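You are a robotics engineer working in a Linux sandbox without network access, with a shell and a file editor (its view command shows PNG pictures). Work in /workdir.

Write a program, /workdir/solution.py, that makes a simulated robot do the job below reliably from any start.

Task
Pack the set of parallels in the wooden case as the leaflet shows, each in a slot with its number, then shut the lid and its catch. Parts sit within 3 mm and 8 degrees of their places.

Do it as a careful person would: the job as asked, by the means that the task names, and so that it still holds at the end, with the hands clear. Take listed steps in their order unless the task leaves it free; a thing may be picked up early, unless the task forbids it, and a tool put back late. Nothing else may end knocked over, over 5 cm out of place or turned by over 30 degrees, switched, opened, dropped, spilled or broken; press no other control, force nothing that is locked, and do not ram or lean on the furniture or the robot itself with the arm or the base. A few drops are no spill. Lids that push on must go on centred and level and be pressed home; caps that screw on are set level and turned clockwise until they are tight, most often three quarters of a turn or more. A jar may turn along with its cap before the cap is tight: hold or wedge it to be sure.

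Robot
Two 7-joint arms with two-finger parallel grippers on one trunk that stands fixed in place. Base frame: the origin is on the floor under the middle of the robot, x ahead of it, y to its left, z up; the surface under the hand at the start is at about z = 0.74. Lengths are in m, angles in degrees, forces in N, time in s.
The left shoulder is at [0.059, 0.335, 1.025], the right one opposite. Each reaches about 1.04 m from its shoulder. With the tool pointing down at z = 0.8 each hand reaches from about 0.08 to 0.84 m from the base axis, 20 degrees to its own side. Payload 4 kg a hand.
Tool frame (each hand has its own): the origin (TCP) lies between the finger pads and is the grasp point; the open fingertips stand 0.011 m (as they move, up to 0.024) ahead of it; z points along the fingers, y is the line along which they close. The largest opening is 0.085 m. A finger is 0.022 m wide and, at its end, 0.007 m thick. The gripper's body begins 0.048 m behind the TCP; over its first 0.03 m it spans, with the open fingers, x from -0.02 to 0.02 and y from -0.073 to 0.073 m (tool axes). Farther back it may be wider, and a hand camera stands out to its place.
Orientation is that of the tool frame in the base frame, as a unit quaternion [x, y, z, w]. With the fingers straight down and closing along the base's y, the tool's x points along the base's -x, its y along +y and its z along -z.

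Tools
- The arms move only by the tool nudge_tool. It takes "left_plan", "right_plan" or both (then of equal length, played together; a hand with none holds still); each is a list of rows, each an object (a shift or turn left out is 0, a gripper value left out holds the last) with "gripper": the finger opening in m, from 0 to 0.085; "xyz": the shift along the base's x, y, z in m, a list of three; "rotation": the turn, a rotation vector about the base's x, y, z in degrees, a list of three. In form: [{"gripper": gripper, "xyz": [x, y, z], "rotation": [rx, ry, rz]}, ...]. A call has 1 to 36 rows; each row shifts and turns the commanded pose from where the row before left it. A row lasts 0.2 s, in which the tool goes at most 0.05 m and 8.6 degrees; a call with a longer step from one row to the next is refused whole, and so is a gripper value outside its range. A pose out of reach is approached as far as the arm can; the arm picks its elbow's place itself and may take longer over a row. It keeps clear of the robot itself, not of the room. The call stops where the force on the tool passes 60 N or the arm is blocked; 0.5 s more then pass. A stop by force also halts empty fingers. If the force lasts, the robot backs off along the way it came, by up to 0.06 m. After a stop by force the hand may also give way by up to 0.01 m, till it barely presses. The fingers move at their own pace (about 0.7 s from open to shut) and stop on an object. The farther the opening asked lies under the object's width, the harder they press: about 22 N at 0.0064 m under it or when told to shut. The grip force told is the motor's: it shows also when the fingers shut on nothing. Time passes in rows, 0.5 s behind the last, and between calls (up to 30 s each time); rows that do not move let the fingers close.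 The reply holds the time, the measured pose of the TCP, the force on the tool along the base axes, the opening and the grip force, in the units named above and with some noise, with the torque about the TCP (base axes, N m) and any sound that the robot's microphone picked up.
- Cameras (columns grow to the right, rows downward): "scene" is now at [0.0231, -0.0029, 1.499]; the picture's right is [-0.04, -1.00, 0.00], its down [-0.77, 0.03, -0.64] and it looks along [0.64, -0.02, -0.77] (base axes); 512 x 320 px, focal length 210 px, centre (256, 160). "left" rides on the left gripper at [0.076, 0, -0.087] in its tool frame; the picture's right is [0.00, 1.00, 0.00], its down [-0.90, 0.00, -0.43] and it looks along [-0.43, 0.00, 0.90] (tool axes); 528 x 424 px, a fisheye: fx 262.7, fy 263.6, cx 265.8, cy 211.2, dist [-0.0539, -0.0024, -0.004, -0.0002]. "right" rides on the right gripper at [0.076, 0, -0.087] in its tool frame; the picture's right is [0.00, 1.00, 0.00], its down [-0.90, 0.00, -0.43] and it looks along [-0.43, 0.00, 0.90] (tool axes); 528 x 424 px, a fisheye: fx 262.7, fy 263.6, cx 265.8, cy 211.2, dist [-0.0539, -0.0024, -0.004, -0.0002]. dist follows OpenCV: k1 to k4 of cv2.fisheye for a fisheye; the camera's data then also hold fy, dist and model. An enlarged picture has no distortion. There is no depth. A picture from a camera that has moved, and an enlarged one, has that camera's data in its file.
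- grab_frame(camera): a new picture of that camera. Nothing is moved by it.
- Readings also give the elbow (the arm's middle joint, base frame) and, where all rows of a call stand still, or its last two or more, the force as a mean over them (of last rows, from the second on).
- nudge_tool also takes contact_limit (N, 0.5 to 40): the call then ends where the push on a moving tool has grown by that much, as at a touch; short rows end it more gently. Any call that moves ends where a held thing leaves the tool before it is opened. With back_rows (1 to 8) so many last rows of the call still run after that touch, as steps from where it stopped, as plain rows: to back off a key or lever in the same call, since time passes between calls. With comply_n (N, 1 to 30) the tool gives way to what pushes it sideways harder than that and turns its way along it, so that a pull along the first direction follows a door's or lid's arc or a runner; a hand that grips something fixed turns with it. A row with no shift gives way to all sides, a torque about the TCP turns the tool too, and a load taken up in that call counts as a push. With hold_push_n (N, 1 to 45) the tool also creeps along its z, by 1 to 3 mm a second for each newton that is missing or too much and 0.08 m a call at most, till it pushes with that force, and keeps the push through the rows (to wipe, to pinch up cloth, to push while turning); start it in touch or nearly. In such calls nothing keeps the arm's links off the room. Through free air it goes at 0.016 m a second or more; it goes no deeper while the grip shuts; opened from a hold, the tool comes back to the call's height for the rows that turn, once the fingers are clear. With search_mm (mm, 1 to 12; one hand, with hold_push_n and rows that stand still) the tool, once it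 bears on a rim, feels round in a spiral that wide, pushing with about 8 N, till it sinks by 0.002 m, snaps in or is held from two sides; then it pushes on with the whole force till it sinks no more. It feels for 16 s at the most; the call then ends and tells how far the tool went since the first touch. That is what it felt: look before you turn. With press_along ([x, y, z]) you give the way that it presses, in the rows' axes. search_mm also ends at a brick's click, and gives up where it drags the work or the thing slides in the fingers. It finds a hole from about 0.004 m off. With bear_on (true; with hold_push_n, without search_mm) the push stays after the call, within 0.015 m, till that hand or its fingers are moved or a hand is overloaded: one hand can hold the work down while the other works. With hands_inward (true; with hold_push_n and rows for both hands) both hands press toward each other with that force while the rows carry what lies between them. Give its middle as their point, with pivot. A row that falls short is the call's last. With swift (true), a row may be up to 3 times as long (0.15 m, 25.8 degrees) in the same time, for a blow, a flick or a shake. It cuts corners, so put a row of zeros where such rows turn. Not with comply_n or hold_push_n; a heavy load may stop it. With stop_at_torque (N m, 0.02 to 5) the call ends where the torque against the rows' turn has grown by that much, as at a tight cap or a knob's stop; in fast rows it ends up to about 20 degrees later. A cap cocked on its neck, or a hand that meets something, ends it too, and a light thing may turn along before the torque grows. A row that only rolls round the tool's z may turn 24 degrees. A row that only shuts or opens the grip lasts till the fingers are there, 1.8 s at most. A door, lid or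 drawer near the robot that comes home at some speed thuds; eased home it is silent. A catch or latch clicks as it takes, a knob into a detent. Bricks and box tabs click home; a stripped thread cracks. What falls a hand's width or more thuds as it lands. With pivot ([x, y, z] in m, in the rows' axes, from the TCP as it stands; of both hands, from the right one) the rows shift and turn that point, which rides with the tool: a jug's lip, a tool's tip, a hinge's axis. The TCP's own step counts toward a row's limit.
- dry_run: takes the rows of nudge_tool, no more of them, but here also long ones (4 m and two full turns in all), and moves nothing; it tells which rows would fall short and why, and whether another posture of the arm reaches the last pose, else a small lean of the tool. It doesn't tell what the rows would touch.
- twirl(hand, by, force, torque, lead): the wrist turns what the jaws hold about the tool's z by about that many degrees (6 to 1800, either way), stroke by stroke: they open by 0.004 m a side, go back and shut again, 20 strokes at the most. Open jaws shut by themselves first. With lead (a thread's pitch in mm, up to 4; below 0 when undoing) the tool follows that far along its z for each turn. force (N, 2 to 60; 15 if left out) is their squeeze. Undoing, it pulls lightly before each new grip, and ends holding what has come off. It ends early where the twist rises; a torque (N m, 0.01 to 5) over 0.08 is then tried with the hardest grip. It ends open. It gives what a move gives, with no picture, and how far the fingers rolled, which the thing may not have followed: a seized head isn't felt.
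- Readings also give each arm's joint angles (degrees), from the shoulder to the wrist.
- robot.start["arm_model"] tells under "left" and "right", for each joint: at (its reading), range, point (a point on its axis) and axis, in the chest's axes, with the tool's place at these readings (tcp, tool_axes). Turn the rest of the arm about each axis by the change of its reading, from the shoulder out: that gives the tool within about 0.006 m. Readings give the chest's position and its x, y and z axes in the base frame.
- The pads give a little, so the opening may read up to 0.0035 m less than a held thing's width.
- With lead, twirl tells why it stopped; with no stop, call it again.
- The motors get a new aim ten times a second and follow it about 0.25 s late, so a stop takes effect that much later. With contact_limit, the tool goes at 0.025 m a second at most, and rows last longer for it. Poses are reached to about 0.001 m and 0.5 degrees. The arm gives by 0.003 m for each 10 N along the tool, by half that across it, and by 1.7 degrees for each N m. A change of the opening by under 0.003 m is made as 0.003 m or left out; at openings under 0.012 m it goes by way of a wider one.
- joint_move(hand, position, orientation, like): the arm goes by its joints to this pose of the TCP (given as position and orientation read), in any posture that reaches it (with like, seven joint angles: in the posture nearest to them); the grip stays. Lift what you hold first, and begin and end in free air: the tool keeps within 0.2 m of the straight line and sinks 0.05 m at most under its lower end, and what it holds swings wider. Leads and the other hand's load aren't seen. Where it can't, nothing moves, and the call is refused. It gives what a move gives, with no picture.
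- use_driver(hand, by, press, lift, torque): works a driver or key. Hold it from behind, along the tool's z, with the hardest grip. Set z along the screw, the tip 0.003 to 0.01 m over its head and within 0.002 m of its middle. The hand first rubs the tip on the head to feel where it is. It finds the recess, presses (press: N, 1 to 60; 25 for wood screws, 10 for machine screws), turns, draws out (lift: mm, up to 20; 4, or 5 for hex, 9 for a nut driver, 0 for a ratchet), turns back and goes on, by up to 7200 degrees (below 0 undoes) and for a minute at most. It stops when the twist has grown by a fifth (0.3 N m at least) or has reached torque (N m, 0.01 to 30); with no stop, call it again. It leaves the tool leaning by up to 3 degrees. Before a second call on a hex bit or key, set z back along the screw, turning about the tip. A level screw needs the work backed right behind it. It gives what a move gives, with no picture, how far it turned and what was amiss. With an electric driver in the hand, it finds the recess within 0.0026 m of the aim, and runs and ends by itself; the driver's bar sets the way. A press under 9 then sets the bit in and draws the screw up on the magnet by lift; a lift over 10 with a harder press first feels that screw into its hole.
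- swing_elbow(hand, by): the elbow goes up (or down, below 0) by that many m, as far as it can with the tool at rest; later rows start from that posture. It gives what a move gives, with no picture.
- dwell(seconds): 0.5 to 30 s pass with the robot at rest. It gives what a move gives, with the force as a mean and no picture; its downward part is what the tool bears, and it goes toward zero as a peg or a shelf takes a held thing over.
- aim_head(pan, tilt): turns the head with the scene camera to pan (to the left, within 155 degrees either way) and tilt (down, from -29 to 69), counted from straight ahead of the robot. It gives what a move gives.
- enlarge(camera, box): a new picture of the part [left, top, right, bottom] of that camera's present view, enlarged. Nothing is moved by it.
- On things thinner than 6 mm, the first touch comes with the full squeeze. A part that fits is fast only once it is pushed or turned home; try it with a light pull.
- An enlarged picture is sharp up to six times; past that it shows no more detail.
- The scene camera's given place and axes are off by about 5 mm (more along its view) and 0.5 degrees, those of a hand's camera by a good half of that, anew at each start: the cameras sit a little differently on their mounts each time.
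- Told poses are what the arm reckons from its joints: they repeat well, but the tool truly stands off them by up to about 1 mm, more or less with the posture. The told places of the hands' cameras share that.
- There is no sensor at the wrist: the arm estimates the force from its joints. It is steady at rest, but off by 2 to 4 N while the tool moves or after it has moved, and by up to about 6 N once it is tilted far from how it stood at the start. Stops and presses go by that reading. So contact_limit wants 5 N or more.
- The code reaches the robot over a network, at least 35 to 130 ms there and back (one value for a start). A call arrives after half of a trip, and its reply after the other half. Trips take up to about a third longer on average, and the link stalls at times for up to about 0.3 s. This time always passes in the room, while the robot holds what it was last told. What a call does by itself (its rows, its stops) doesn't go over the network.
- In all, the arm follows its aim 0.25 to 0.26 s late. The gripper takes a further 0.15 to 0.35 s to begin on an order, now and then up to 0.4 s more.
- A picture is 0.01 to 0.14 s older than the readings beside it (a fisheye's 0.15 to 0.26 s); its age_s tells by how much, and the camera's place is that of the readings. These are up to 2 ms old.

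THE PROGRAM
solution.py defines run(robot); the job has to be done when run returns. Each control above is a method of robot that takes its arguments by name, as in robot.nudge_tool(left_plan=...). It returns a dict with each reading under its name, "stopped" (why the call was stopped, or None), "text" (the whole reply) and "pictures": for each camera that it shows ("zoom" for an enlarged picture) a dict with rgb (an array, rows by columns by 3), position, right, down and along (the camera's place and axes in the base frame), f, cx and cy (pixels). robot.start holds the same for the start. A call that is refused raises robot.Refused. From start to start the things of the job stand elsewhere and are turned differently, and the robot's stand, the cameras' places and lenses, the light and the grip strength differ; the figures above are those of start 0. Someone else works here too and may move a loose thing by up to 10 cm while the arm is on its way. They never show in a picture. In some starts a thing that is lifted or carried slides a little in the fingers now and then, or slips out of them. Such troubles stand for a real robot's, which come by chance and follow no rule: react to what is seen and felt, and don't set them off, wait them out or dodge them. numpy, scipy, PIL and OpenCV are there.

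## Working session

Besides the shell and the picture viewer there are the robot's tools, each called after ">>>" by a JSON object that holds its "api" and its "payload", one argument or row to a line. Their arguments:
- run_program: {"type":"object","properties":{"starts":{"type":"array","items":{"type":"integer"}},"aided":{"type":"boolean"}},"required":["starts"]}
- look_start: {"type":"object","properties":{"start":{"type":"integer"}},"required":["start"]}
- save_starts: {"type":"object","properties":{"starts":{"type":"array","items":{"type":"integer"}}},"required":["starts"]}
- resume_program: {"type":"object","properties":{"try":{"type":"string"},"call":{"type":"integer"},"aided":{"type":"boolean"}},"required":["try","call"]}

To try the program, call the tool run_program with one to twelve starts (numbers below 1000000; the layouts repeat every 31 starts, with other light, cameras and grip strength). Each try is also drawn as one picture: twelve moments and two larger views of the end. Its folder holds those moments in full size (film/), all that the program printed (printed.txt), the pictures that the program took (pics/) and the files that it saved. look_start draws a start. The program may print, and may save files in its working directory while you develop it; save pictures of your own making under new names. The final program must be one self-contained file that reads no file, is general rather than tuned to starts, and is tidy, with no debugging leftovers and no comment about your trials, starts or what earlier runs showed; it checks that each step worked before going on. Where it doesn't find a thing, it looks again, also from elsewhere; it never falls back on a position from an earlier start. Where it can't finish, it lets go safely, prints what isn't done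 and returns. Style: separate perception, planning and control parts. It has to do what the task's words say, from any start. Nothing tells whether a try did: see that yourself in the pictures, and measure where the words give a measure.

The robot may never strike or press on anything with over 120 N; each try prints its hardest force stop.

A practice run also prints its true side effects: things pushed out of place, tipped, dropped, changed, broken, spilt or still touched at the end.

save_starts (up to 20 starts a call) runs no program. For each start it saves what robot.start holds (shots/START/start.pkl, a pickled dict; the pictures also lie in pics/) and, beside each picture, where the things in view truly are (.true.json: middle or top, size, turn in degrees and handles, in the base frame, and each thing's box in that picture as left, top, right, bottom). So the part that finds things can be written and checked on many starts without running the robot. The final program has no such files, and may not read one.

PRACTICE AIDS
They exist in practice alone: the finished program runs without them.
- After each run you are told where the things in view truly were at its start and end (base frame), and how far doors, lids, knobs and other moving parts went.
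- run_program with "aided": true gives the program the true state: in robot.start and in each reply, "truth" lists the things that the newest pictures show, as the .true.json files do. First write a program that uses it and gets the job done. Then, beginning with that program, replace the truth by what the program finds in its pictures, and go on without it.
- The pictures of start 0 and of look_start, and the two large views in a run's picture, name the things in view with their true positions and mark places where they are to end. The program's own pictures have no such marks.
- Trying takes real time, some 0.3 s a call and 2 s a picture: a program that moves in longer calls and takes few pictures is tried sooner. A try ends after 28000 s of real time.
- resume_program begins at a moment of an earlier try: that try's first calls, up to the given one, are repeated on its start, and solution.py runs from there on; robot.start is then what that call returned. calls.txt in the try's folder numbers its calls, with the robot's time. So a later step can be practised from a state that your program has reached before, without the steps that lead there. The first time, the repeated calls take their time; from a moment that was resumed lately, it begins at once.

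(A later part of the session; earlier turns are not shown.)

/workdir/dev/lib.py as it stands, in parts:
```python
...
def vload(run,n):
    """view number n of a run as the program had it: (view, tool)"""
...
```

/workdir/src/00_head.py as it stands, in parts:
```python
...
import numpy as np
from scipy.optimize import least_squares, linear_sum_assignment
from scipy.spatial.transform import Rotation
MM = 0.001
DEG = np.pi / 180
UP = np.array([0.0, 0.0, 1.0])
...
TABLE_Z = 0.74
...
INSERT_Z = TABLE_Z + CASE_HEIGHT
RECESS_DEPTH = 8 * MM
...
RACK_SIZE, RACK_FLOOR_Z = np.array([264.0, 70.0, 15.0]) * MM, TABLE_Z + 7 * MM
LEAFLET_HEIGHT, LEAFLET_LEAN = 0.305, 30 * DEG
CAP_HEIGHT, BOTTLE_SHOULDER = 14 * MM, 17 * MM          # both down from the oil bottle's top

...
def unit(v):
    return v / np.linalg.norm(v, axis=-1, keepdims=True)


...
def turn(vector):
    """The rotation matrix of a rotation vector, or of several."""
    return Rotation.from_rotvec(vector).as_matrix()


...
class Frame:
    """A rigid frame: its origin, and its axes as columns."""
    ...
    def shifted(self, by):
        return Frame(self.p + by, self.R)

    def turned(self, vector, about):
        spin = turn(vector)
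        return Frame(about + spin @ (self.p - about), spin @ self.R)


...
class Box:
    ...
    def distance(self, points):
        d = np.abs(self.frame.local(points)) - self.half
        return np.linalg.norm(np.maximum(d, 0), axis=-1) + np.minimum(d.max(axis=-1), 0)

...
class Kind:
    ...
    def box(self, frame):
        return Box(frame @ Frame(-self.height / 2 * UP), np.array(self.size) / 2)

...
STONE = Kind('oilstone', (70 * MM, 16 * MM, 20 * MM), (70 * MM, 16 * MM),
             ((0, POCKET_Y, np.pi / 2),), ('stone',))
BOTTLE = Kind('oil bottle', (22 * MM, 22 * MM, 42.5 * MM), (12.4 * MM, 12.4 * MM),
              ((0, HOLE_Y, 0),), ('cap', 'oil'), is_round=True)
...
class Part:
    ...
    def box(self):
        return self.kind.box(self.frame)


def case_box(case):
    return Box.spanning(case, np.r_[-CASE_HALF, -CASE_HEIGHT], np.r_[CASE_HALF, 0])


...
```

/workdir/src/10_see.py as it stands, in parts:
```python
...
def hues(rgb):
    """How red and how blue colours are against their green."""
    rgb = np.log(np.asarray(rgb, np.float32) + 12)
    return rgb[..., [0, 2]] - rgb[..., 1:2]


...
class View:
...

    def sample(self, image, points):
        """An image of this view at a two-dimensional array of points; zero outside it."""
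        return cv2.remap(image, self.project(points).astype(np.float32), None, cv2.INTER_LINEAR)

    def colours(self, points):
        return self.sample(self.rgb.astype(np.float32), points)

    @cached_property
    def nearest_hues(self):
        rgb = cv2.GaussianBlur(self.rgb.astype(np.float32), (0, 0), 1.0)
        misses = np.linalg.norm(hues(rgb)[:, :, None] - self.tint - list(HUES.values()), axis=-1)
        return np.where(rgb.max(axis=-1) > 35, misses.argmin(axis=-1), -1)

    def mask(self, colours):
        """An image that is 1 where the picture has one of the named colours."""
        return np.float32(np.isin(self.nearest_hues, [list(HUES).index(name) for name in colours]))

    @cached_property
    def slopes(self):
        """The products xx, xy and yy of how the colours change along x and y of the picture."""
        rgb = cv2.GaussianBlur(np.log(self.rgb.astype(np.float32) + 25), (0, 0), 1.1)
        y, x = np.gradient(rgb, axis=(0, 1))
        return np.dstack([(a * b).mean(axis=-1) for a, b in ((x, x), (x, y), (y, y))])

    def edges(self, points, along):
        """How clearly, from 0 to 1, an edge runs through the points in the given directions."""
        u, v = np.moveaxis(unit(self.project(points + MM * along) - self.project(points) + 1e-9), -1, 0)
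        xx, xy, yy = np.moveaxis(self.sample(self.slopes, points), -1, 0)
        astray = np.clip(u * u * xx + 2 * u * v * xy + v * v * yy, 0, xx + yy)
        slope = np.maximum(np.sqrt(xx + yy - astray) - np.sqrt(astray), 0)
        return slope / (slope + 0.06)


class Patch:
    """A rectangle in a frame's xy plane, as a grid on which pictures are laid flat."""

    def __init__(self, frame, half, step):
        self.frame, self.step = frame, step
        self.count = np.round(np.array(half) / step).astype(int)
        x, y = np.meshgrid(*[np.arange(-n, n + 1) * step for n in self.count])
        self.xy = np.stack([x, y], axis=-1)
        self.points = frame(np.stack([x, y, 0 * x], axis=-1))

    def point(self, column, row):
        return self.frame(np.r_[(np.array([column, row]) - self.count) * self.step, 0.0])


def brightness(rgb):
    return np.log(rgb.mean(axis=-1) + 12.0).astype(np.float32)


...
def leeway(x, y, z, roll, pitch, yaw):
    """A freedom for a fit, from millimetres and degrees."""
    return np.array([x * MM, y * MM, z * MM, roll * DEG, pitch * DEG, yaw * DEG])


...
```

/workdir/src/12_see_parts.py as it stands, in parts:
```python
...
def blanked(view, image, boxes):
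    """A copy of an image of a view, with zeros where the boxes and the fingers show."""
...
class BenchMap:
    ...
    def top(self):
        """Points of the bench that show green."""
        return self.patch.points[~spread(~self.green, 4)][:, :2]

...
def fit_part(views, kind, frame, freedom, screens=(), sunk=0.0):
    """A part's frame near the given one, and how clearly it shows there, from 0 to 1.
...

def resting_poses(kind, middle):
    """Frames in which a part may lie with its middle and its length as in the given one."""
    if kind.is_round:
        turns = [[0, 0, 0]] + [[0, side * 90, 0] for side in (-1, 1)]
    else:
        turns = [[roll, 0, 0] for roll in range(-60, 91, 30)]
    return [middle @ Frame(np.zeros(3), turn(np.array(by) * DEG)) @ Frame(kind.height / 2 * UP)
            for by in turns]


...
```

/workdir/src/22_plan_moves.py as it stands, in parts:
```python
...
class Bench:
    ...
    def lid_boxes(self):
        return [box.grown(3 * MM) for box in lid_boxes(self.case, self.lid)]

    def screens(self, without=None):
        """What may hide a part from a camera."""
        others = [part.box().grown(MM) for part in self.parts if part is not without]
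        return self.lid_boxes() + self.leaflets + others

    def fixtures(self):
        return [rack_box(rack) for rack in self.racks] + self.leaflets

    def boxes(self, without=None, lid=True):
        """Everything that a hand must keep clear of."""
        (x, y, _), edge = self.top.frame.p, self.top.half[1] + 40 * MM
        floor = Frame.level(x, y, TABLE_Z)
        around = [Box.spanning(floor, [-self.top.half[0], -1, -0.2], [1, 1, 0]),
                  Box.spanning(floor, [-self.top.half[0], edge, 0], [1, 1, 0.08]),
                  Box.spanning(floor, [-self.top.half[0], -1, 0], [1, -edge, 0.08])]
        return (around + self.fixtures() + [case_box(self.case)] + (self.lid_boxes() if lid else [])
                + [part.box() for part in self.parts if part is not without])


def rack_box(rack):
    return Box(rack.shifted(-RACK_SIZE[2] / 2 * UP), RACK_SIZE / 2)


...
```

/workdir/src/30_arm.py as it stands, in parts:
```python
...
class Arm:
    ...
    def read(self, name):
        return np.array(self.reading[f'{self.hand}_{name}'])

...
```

View /workdir/pics/a.png

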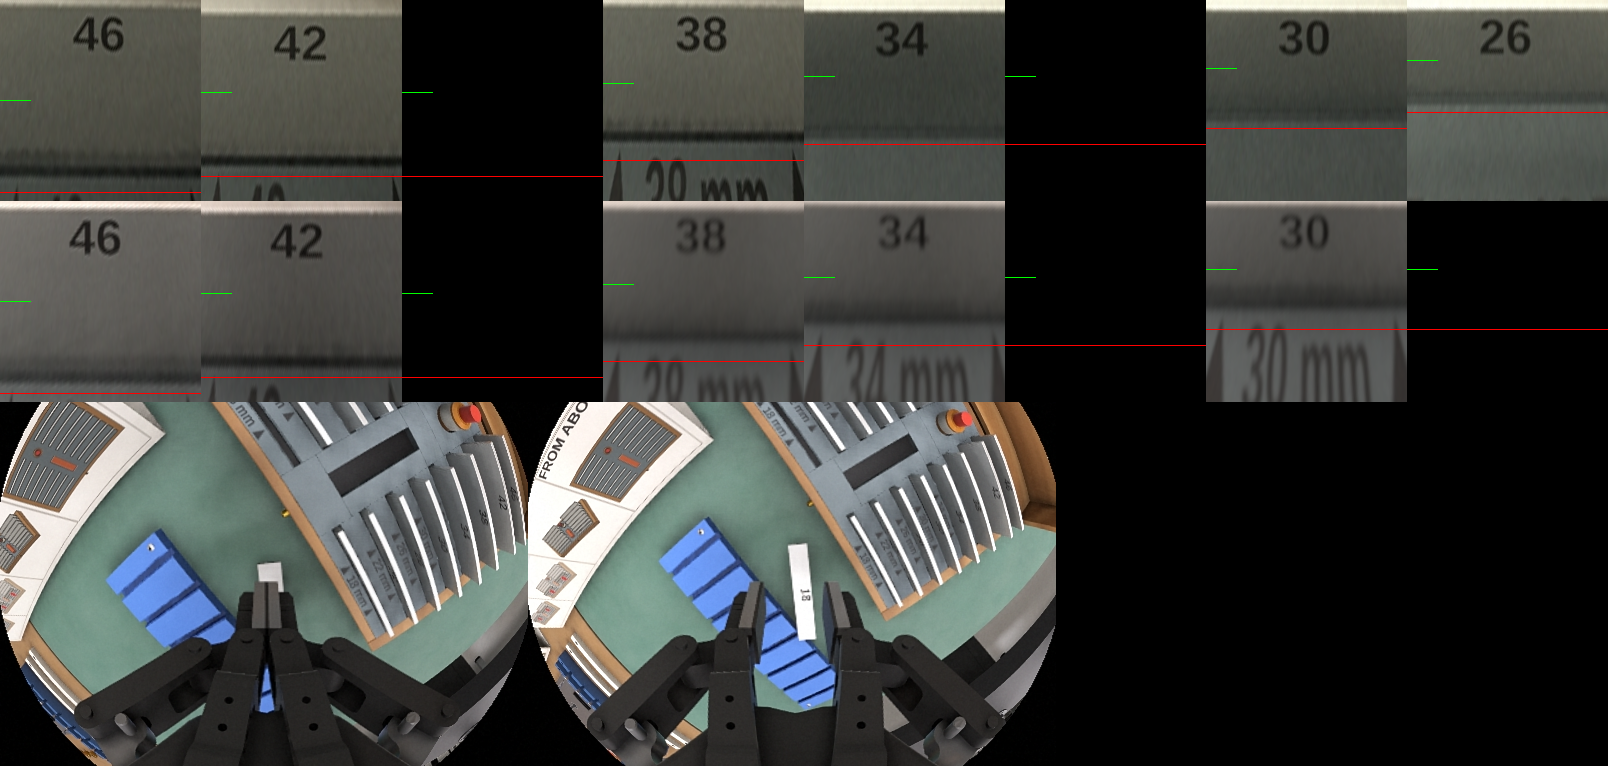

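```bash
cd /workdir; python3 - <<'E'
p='src/00_head.py'; s=open(p).read()
s=s.replace("CAP_HEIGHT, BOTTLE_SHOULDER = 14 * MM, 17 * MM","CAP_HEIGHT, BOTTLE_SHOULDER = 15 * MM, 19 * MM")
s=s.replace("(22 * MM, 22 * MM, 42.5 * MM)","(22 * MM, 22 * MM, 44 * MM)")
s=s.replace("LEAFLET_HEIGHT, LEAFLET_LEAN =","FLOORS = np.array([TABLE_Z, RACK_FLOOR_Z, TABLE_Z + RACK_SIZE[2], INSERT_Z - RECESS_DEPTH, INSERT_Z])\nLEAFLET_HEIGHT, LEAFLET_LEAN =")
open(p,'w').write(s)

p='src/10_see.py'; s=open(p).read()
s=s.replace('''class Patch:
''','''    @cached_property
    def lines(self):
        """The long straight lines in an enlarged picture, each as the rays to its two ends."""
        finder, rgb = cv2.createLineSegmentDetector(cv2.LSD_REFINE_STD, 0.6), self.rgb.astype(np.float32)
        images = [90 * (brightness(rgb) - 2.7), 100 * (hues(cv2.blur(rgb, (3, 3)))[..., 0] + 1)]
        found = [finder.detect(np.clip(image, 0, 255).astype(np.uint8))[0] for image in images]
        ends = np.vstack([np.zeros((0, 1, 4))] + [f for f in found if f is not None]).reshape(-1, 2, 2)
        ends = ends[np.argsort(-np.linalg.norm(ends[:, 0] - ends[:, 1], axis=1))[:110]]
        return np.dstack([(ends - self.centre) / self.focal, np.ones(ends.shape[:2])]) @ self.camera.R.T


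class Patch:
''').replace('''        return slope / (slope + 0.06)


    @cached''','''        return slope / (slope + 0.06)

    @cached''')
open(p,'w').write(s)

p='src/12_see_parts.py'; s=open(p).read()
a=s.index('def resting_poses')
s=s[:a]+'''def frame_along(origin, x):
    """A frame with a given x axis and a level y axis."""
    y = unit(np.cross(UP, x) + 1e-9)
    return Frame(origin, np.array([x, y, np.cross(x, y)]).T)


def gaps(points, boxes):
    return np.min([box.distance(points) for box in boxes], axis=0)


def free_edges(views, length, solids):
    """Frames on edges of a length that stand free of the known solids, x along them."""
    ends = []
    for a, b in itertools.combinations(views, 2):
        normals = unit(np.cross(b.lines[:, 0], b.lines[:, 1]))
        depths = normals @ (b.camera.p - a.camera.p) / (a.lines @ normals.T)
        ends.append((a.camera.p + a.lines[:, :, None] * depths[..., None]).swapaxes(1, 2).reshape(-1, 2, 3))
    ends = np.vstack(ends)
    middles, spans = ends.mean(axis=1), ends[:, 1] - ends[:, 0]
    sizes = np.linalg.norm(spans, axis=1)
    likely = ((np.abs(middles[:, 2] - TABLE_Z - 0.055) < 0.055) & (np.abs(spans[:, 2]) < 0.6 * sizes)
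              & (sizes > 0.25 * length) & (sizes < 1.1 * length))
    likely[likely] = gaps(middles[likely], solids) > 2 * MM
    if not likely.any():
        return []
    middles, ways = middles[likely, None][:30000], unit(spans[likely, None])[:30000]
    points = middles + ways * np.linspace(-length, length, 81)[:, None]
    support = np.mean([view.edges(points, ways) for view in views], axis=0)
    scores = sliding_window_view(support, 45, axis=1) @ np.r_[-2, -2, np.ones(41), -2, -2] / 41
    frames = []
    for k in np.argsort(-scores.max(axis=1))[:400]:
        middle, way = points[k, scores[k].argmax() + 22], ways[k, 0]
        tips = middle + np.outer([-0.5, 0.5], length * way)
        if len(frames) < 24 and all(np.abs(frame.local(tips)[:, 1:]).max() > 2 * MM for frame in frames):
            frames.append(frame_along(middle, way))
    return frames


def rate_blocks(views, half, middles, axes):
    """How well blocks at many frames show: with clear edges, and with no edge on their faces."""
    total = 0.0
    for view in views:
        eyes = np.einsum('ni,nij->nj', view.camera.p - middles, axes)
        for signs, weight in (((-1, 1), 1.0), ((-0.6, 0, 0.6), -0.5)):
            sums = np.zeros((2, len(middles)))
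            for along, out in itertools.permutations(range(3), 2):
                across = 3 - along - out
                if weight < 0 and half[across] < 5 * MM:
                    continue
                for sign, side in itertools.product(signs, (-1, 1)):
                    local = np.zeros((int(half[along] / (5 * MM)) + 1, 3))
                    local[:, along] = np.linspace(-1, 1, len(local) + 2)[1:-1]
                    local[:, across], local[:, out] = sign, side
                    points = middles[:, None] + (local * half) @ axes.transpose(0, 2, 1)
                    facing = np.clip(side * unit(eyes)[:, out], 0, 0.3)
                    sums += facing * np.array([view.edges(points, axes[:, None, :, along]).sum(axis=1),
                                               np.full(len(middles), len(local))])
            total = total + weight * sums[0] / np.maximum(sums[1], 0.3)
    return total / len(views)


def block_guesses(views, kind, solids, floors):
    """Frames in which the pictures may show a block that is not yet known, the likeliest first."""
    half, guesses = np.array(kind.size) / 2, []
    rolls = turn(np.outer(np.arange(0, 360, 2) * DEG, [1, 0, 0]))
    corners = Box(Frame(np.zeros(3)), half).points(30 * MM)
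    for edge, side in itertools.product(free_edges(views, kind.size[0], solids), (-1, 1)):
        axes = edge.R @ rolls
        middles = edge.p - axes @ (half * [0, side, 1])
        points = middles[:, None] + corners @ axes.transpose(0, 2, 1)
        rests = (gaps(points, floors).min(axis=1) > -2.5 * MM) & (gaps(points, solids).min(axis=1) < 5 * MM)
        if rests.any():
            rates = rate_blocks(views, half, middles[rests], axes[rests])
            middle = Frame(middles[rests][rates.argmax()], axes[rests][rates.argmax()])
            guesses.append((rates.max(), middle @ Frame(half[2] * UP)))
    log('  guesses', np.round(sorted([g[0] for g in guesses])[::-1][:8], 2))
    return [frame for rate, frame in sorted(guesses, key=lambda guess: -guess[0])[:4] if rate > 0.15]


def bottle_guesses(views, near, screens):
    """Frames in which the pictures may show the oil bottle, by its red cap and amber body."""
    def carve(colours, middle, half):
        masks = [blanked(view, view.mask(colours), screens) for view in views]
        patch = Patch(Frame(np.r_[middle[:2], TABLE_Z]), (half, half), 1.5 * MM)
        points = patch.points + np.arange(0, 0.09, 1.5 * MM)[:, None, None, None] * UP
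        flat = points.reshape(-1, points.shape[2], 3)
        votes = np.sum([view.sample(mask, flat) > 0.5 for view, mask in zip(views, masks)], axis=0)
        return points, votes.reshape(points.shape[:3])

    points, votes = carve(('cap', 'stone'), near, 0.12)
    fill = uniform_filter(votes ** 2.0, 7) - uniform_filter(votes ** 2.0, 21)
    if fill.max() < 1:
        return []
    cap = points[np.unravel_index(fill.argmax(), fill.shape)]
    cap = points[(np.linalg.norm(points - cap, axis=-1) < 12 * MM) & (votes == votes.max())].mean(axis=0)
    points, votes = carve(('oil',), cap, 0.04)
    body = points[(np.linalg.norm(points - cap, axis=-1) < 40 * MM) & (votes >= max(votes.max(), 2))]
    ways = [UP] + ([unit(cap - body.mean(axis=0)), unit((cap - body.mean(axis=0)) * [1, 1, 0])] if len(body) else [])
    return [frame_along(cap + CAP_HEIGHT / 2 * way, way) @ Frame(np.zeros(3), turn([0.0, np.pi / 2, 0.0]))
            for way in ways]


def flipped(kind, frame):
    return frame @ Frame(-kind.height * UP, turn([np.pi, 0.0, 0.0]))


def ink_under_top(views, kind, frame):
    """How much print shows where a parallel has its number, just under its top."""
    ink = []
    for view in views:
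        face = np.array([0.0, np.sign(frame.local(view.camera.p)[1]) * kind.size[1] / 2, -5 * MM])
        patch = Patch(frame @ Frame(face, turn([np.pi / 2, 0.0, 0.0])), (7 * MM, 1.5 * MM), 0.25 * MM)
        ink.append(brightness(view.colours(patch.points)).std())
    return np.median(ink)


def settled(kind, frame):
    """The frame made level and set on the floor under it, as far as it nearly is so."""
    corners, axis = kind.box(frame).points(), np.abs(frame.R[2]).argmax()
    tilt = np.cross(frame.R[:, axis] * np.sign(frame.R[2, axis]), UP)
    level = frame.turned(tilt, corners.mean(axis=0))
    if np.linalg.norm(kind.box(level).points() - corners, axis=1).max() > 2 * MM:
        return frame
    rises = FLOORS - kind.box(level).points()[:, 2].min()
    rise = rises[np.abs(rises).argmin()]
    return level.shifted(rise * UP) if abs(rise) < 2 * MM else level


def find_part(views, kind, near, screens, solids, floors):
    """The frame of a part, however it lies, that some close pictures show; or None.

    The solids are all that is known to be there; the floors are the same less their recesses.
    """
    if kind.is_round:
        fits = [fit_part(views, kind, guess, leeway(2, 2, 2, 6, 6, 6), screens)
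                for guess in bottle_guesses(views, near, screens)]
    else:
        fits = [fit_part(views, kind, guess, leeway(2, 0.6, 0.6, 2, 0.7, 0.5), screens)
                for guess in block_guesses(views, kind, solids, floors)]
    log('  find', [(round(float(c), 2), f.p.round(3).tolist()) for f, c in fits])
    frame, clear = max(fits, key=lambda fit: fit[1], default=(None, 0.0))
    if clear < 0.33:
        return None
    if not kind.is_round:
        lying = kind is not STONE and abs(frame.R[2, 2]) < 0.7
        frame = max(frame, flipped(kind, frame), key=lambda f: ink_under_top(views, kind, f) if lying else f.R[2, 2])
    return settled(kind, frame)


'''
open(p,'w').write(s)
p='src/00_head.py'; s=open(p).read()
s=s.replace("from scipy.optimize import","from numpy.lib.stride_tricks import sliding_window_view\nfrom scipy.ndimage import uniform_filter\nfrom scipy.optimize import")
open(p,'w').write(s)
p='src/22_plan_moves.py'; s=open(p).read()
s=s.replace('''    def boxes(self, without=None, lid=True):
        """Everything that a hand must keep clear of."""
''','''    def boxes(self, without=None, lid=True, sunk=0.0):
        """Everything that a hand must keep clear of; the case and the racks maybe sunk a little."""
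''').replace('''        return (around + self.fixtures() + [case_box(self.case)] + (self.lid_boxes() if lid else [])
''','''        holders = [rack_box(rack.shifted(-sunk * UP)) for rack in self.racks]
        holders.append(case_box(self.case.shifted(-sunk * UP)))
        return (around + holders + self.leaflets + (self.lid_boxes() if lid else [])
''')
open(p,'w').write(s)
E
cat > /tmp/t22.py <<'E'
exec(open('/workdir/dev/lib.py').read())
import time
def log(*a,**k):
    if a: print('    ',*a)
for run,ns,kind,near in (('014_start28',(10,11),STONE,(.49,-.23)),('015_start21',(10,11),STONE,(.87,-.21)),('015_start22',(10,11),STONE,(.77,-.32)),('015_start25',(9,10),STONE,(.86,-.26)),
   ('014_start28',(12,13),BOTTLE,(.41,.16)),('015_start21',(12,13),BOTTLE,(.54,.42)),('015_start22',(12,13),BOTTLE,(.47,.1)),('015_start25',(11,12),BOTTLE,(.57,.48)),('015_start25',(24,25),BOTTLE,(.49,-.16)),('015_start25',(24,25,27,28),BOTTLE,(.49,-.16))):
    vs=[vload(run,n)[0] for n in ns]; b=vs[0].bench; t=time.time()
    f=find_part(vs,kind,np.array([*near,0.755]),b.screens(),b.boxes(),b.boxes(sunk=RECESS_DEPTH))
    print(run,kind.name,f and (f.p,f.R[2].round(2)),round(time.time()-t,1))
E
export OMP_NUM_THREADS=1; python3 /tmp/t22.py
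```

```text
       guesses [0.33 0.28 0.28 0.28 0.28 0.28 0.27 0.27]
       find [(0.35, [0.492, -0.228, 0.746]), (0.39, [0.499, -0.128, 0.791]), (0.36, [0.498, -0.232, 0.746]), (0.22, [0.551, -0.136, 0.77])]
014_start28 oilstone (array([ 0.4985, -0.1287,  0.791 ]), array([-0., -0.,  1.])) 2.4
       guesses [0.43 0.39 0.29 0.28 0.27 0.27 0.26 0.2 ]
       find [(0.57, [0.878, -0.211, 0.76]), (0.57, [0.878, -0.211, 0.76]), (0.33, [0.882, -0.215, 0.75]), (0.4, [0.87, -0.203, 0.752])]
015_start21 oilstone (array([ 0.878 , -0.2111,  0.76  ]), array([ 0., -0.,  1.])) 1.4
       guesses [0.48 0.47 0.44 0.4  0.4  0.39 0.38 0.38]
       find [(0.56, [0.77, -0.321, 0.76]), (0.46, [0.77, -0.322, 0.762]), (0.56, [0.77, -0.321, 0.76]), (0.41, [0.77, -0.323, 0.765])]
015_start22 oilstone (array([ 0.7699, -0.3208,  0.76  ]), array([-0., -0.,  1.])) 2.4
       guesses [0.47 0.43 0.35 0.35 0.34 0.34 0.3  0.28]
       find [(0.59, [0.858, -0.264, 0.759]), (0.58, [0.858, -0.264, 0.76]), (0.4, [0.851, -0.259, 0.752]), (0.57, [0.858, -0.264, 0.759])]
015_start25 oilstone (array([ 0.8582, -0.2643,  0.76  ]), array([0., 0., 1.])) 2.2
       find [(0.32, [0.417, 0.153, 0.781]), (0.55, [0.415, 0.152, 0.784]), (0.16, [0.42, 0.156, 0.776])]
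014_start28 oil bottle (array([0.4154, 0.152 , 0.784 ]), array([-0., -0.,  1.])) 1.6
       find [(0.27, [0.536, 0.407, 0.78]), (0.46, [0.535, 0.406, 0.783]), (0.14, [0.53, 0.41, 0.775])]
015_start21 oil bottle (array([0.5345, 0.4063, 0.784 ]), array([-0.,  0.,  1.])) 1.3
       find [(0.33, [0.469, 0.098, 0.78]), (0.53, [0.468, 0.097, 0.783]), (0.16, [0.472, 0.091, 0.774])]
015_start22 oil bottle (array([0.4676, 0.0969, 0.784 ]), array([-0.,  0.,  1.])) 1.3
       find [(0.26, [0.569, 0.469, 0.784]), (0.41, [0.568, 0.47, 0.784]), (0.13, [0.567, 0.475, 0.778])]
015_start25 oil bottle (array([0.5677, 0.4683, 0.784 ]), array([-0., -0.,  1.])) 1.2
       find [(0.21, [0.492, -0.164, 0.761]), (0.47, [0.489, -0.168, 0.752]), (0.47, [0.489, -0.168, 0.752])]
015_start25 oil bottle (array([ 0.4891, -0.1685,  0.751 ]), array([-1.,  0.,  0.])) 1.3
       find [(0.18, [0.492, -0.164, 0.761]), (0.48, [0.489, -0.169, 0.752]), (0.48, [0.489, -0.169, 0.752])]
015_start25 oil bottle (array([ 0.4891, -0.1685,  0.751 ]), array([-1.,  0.,  0.])) 2.3
```

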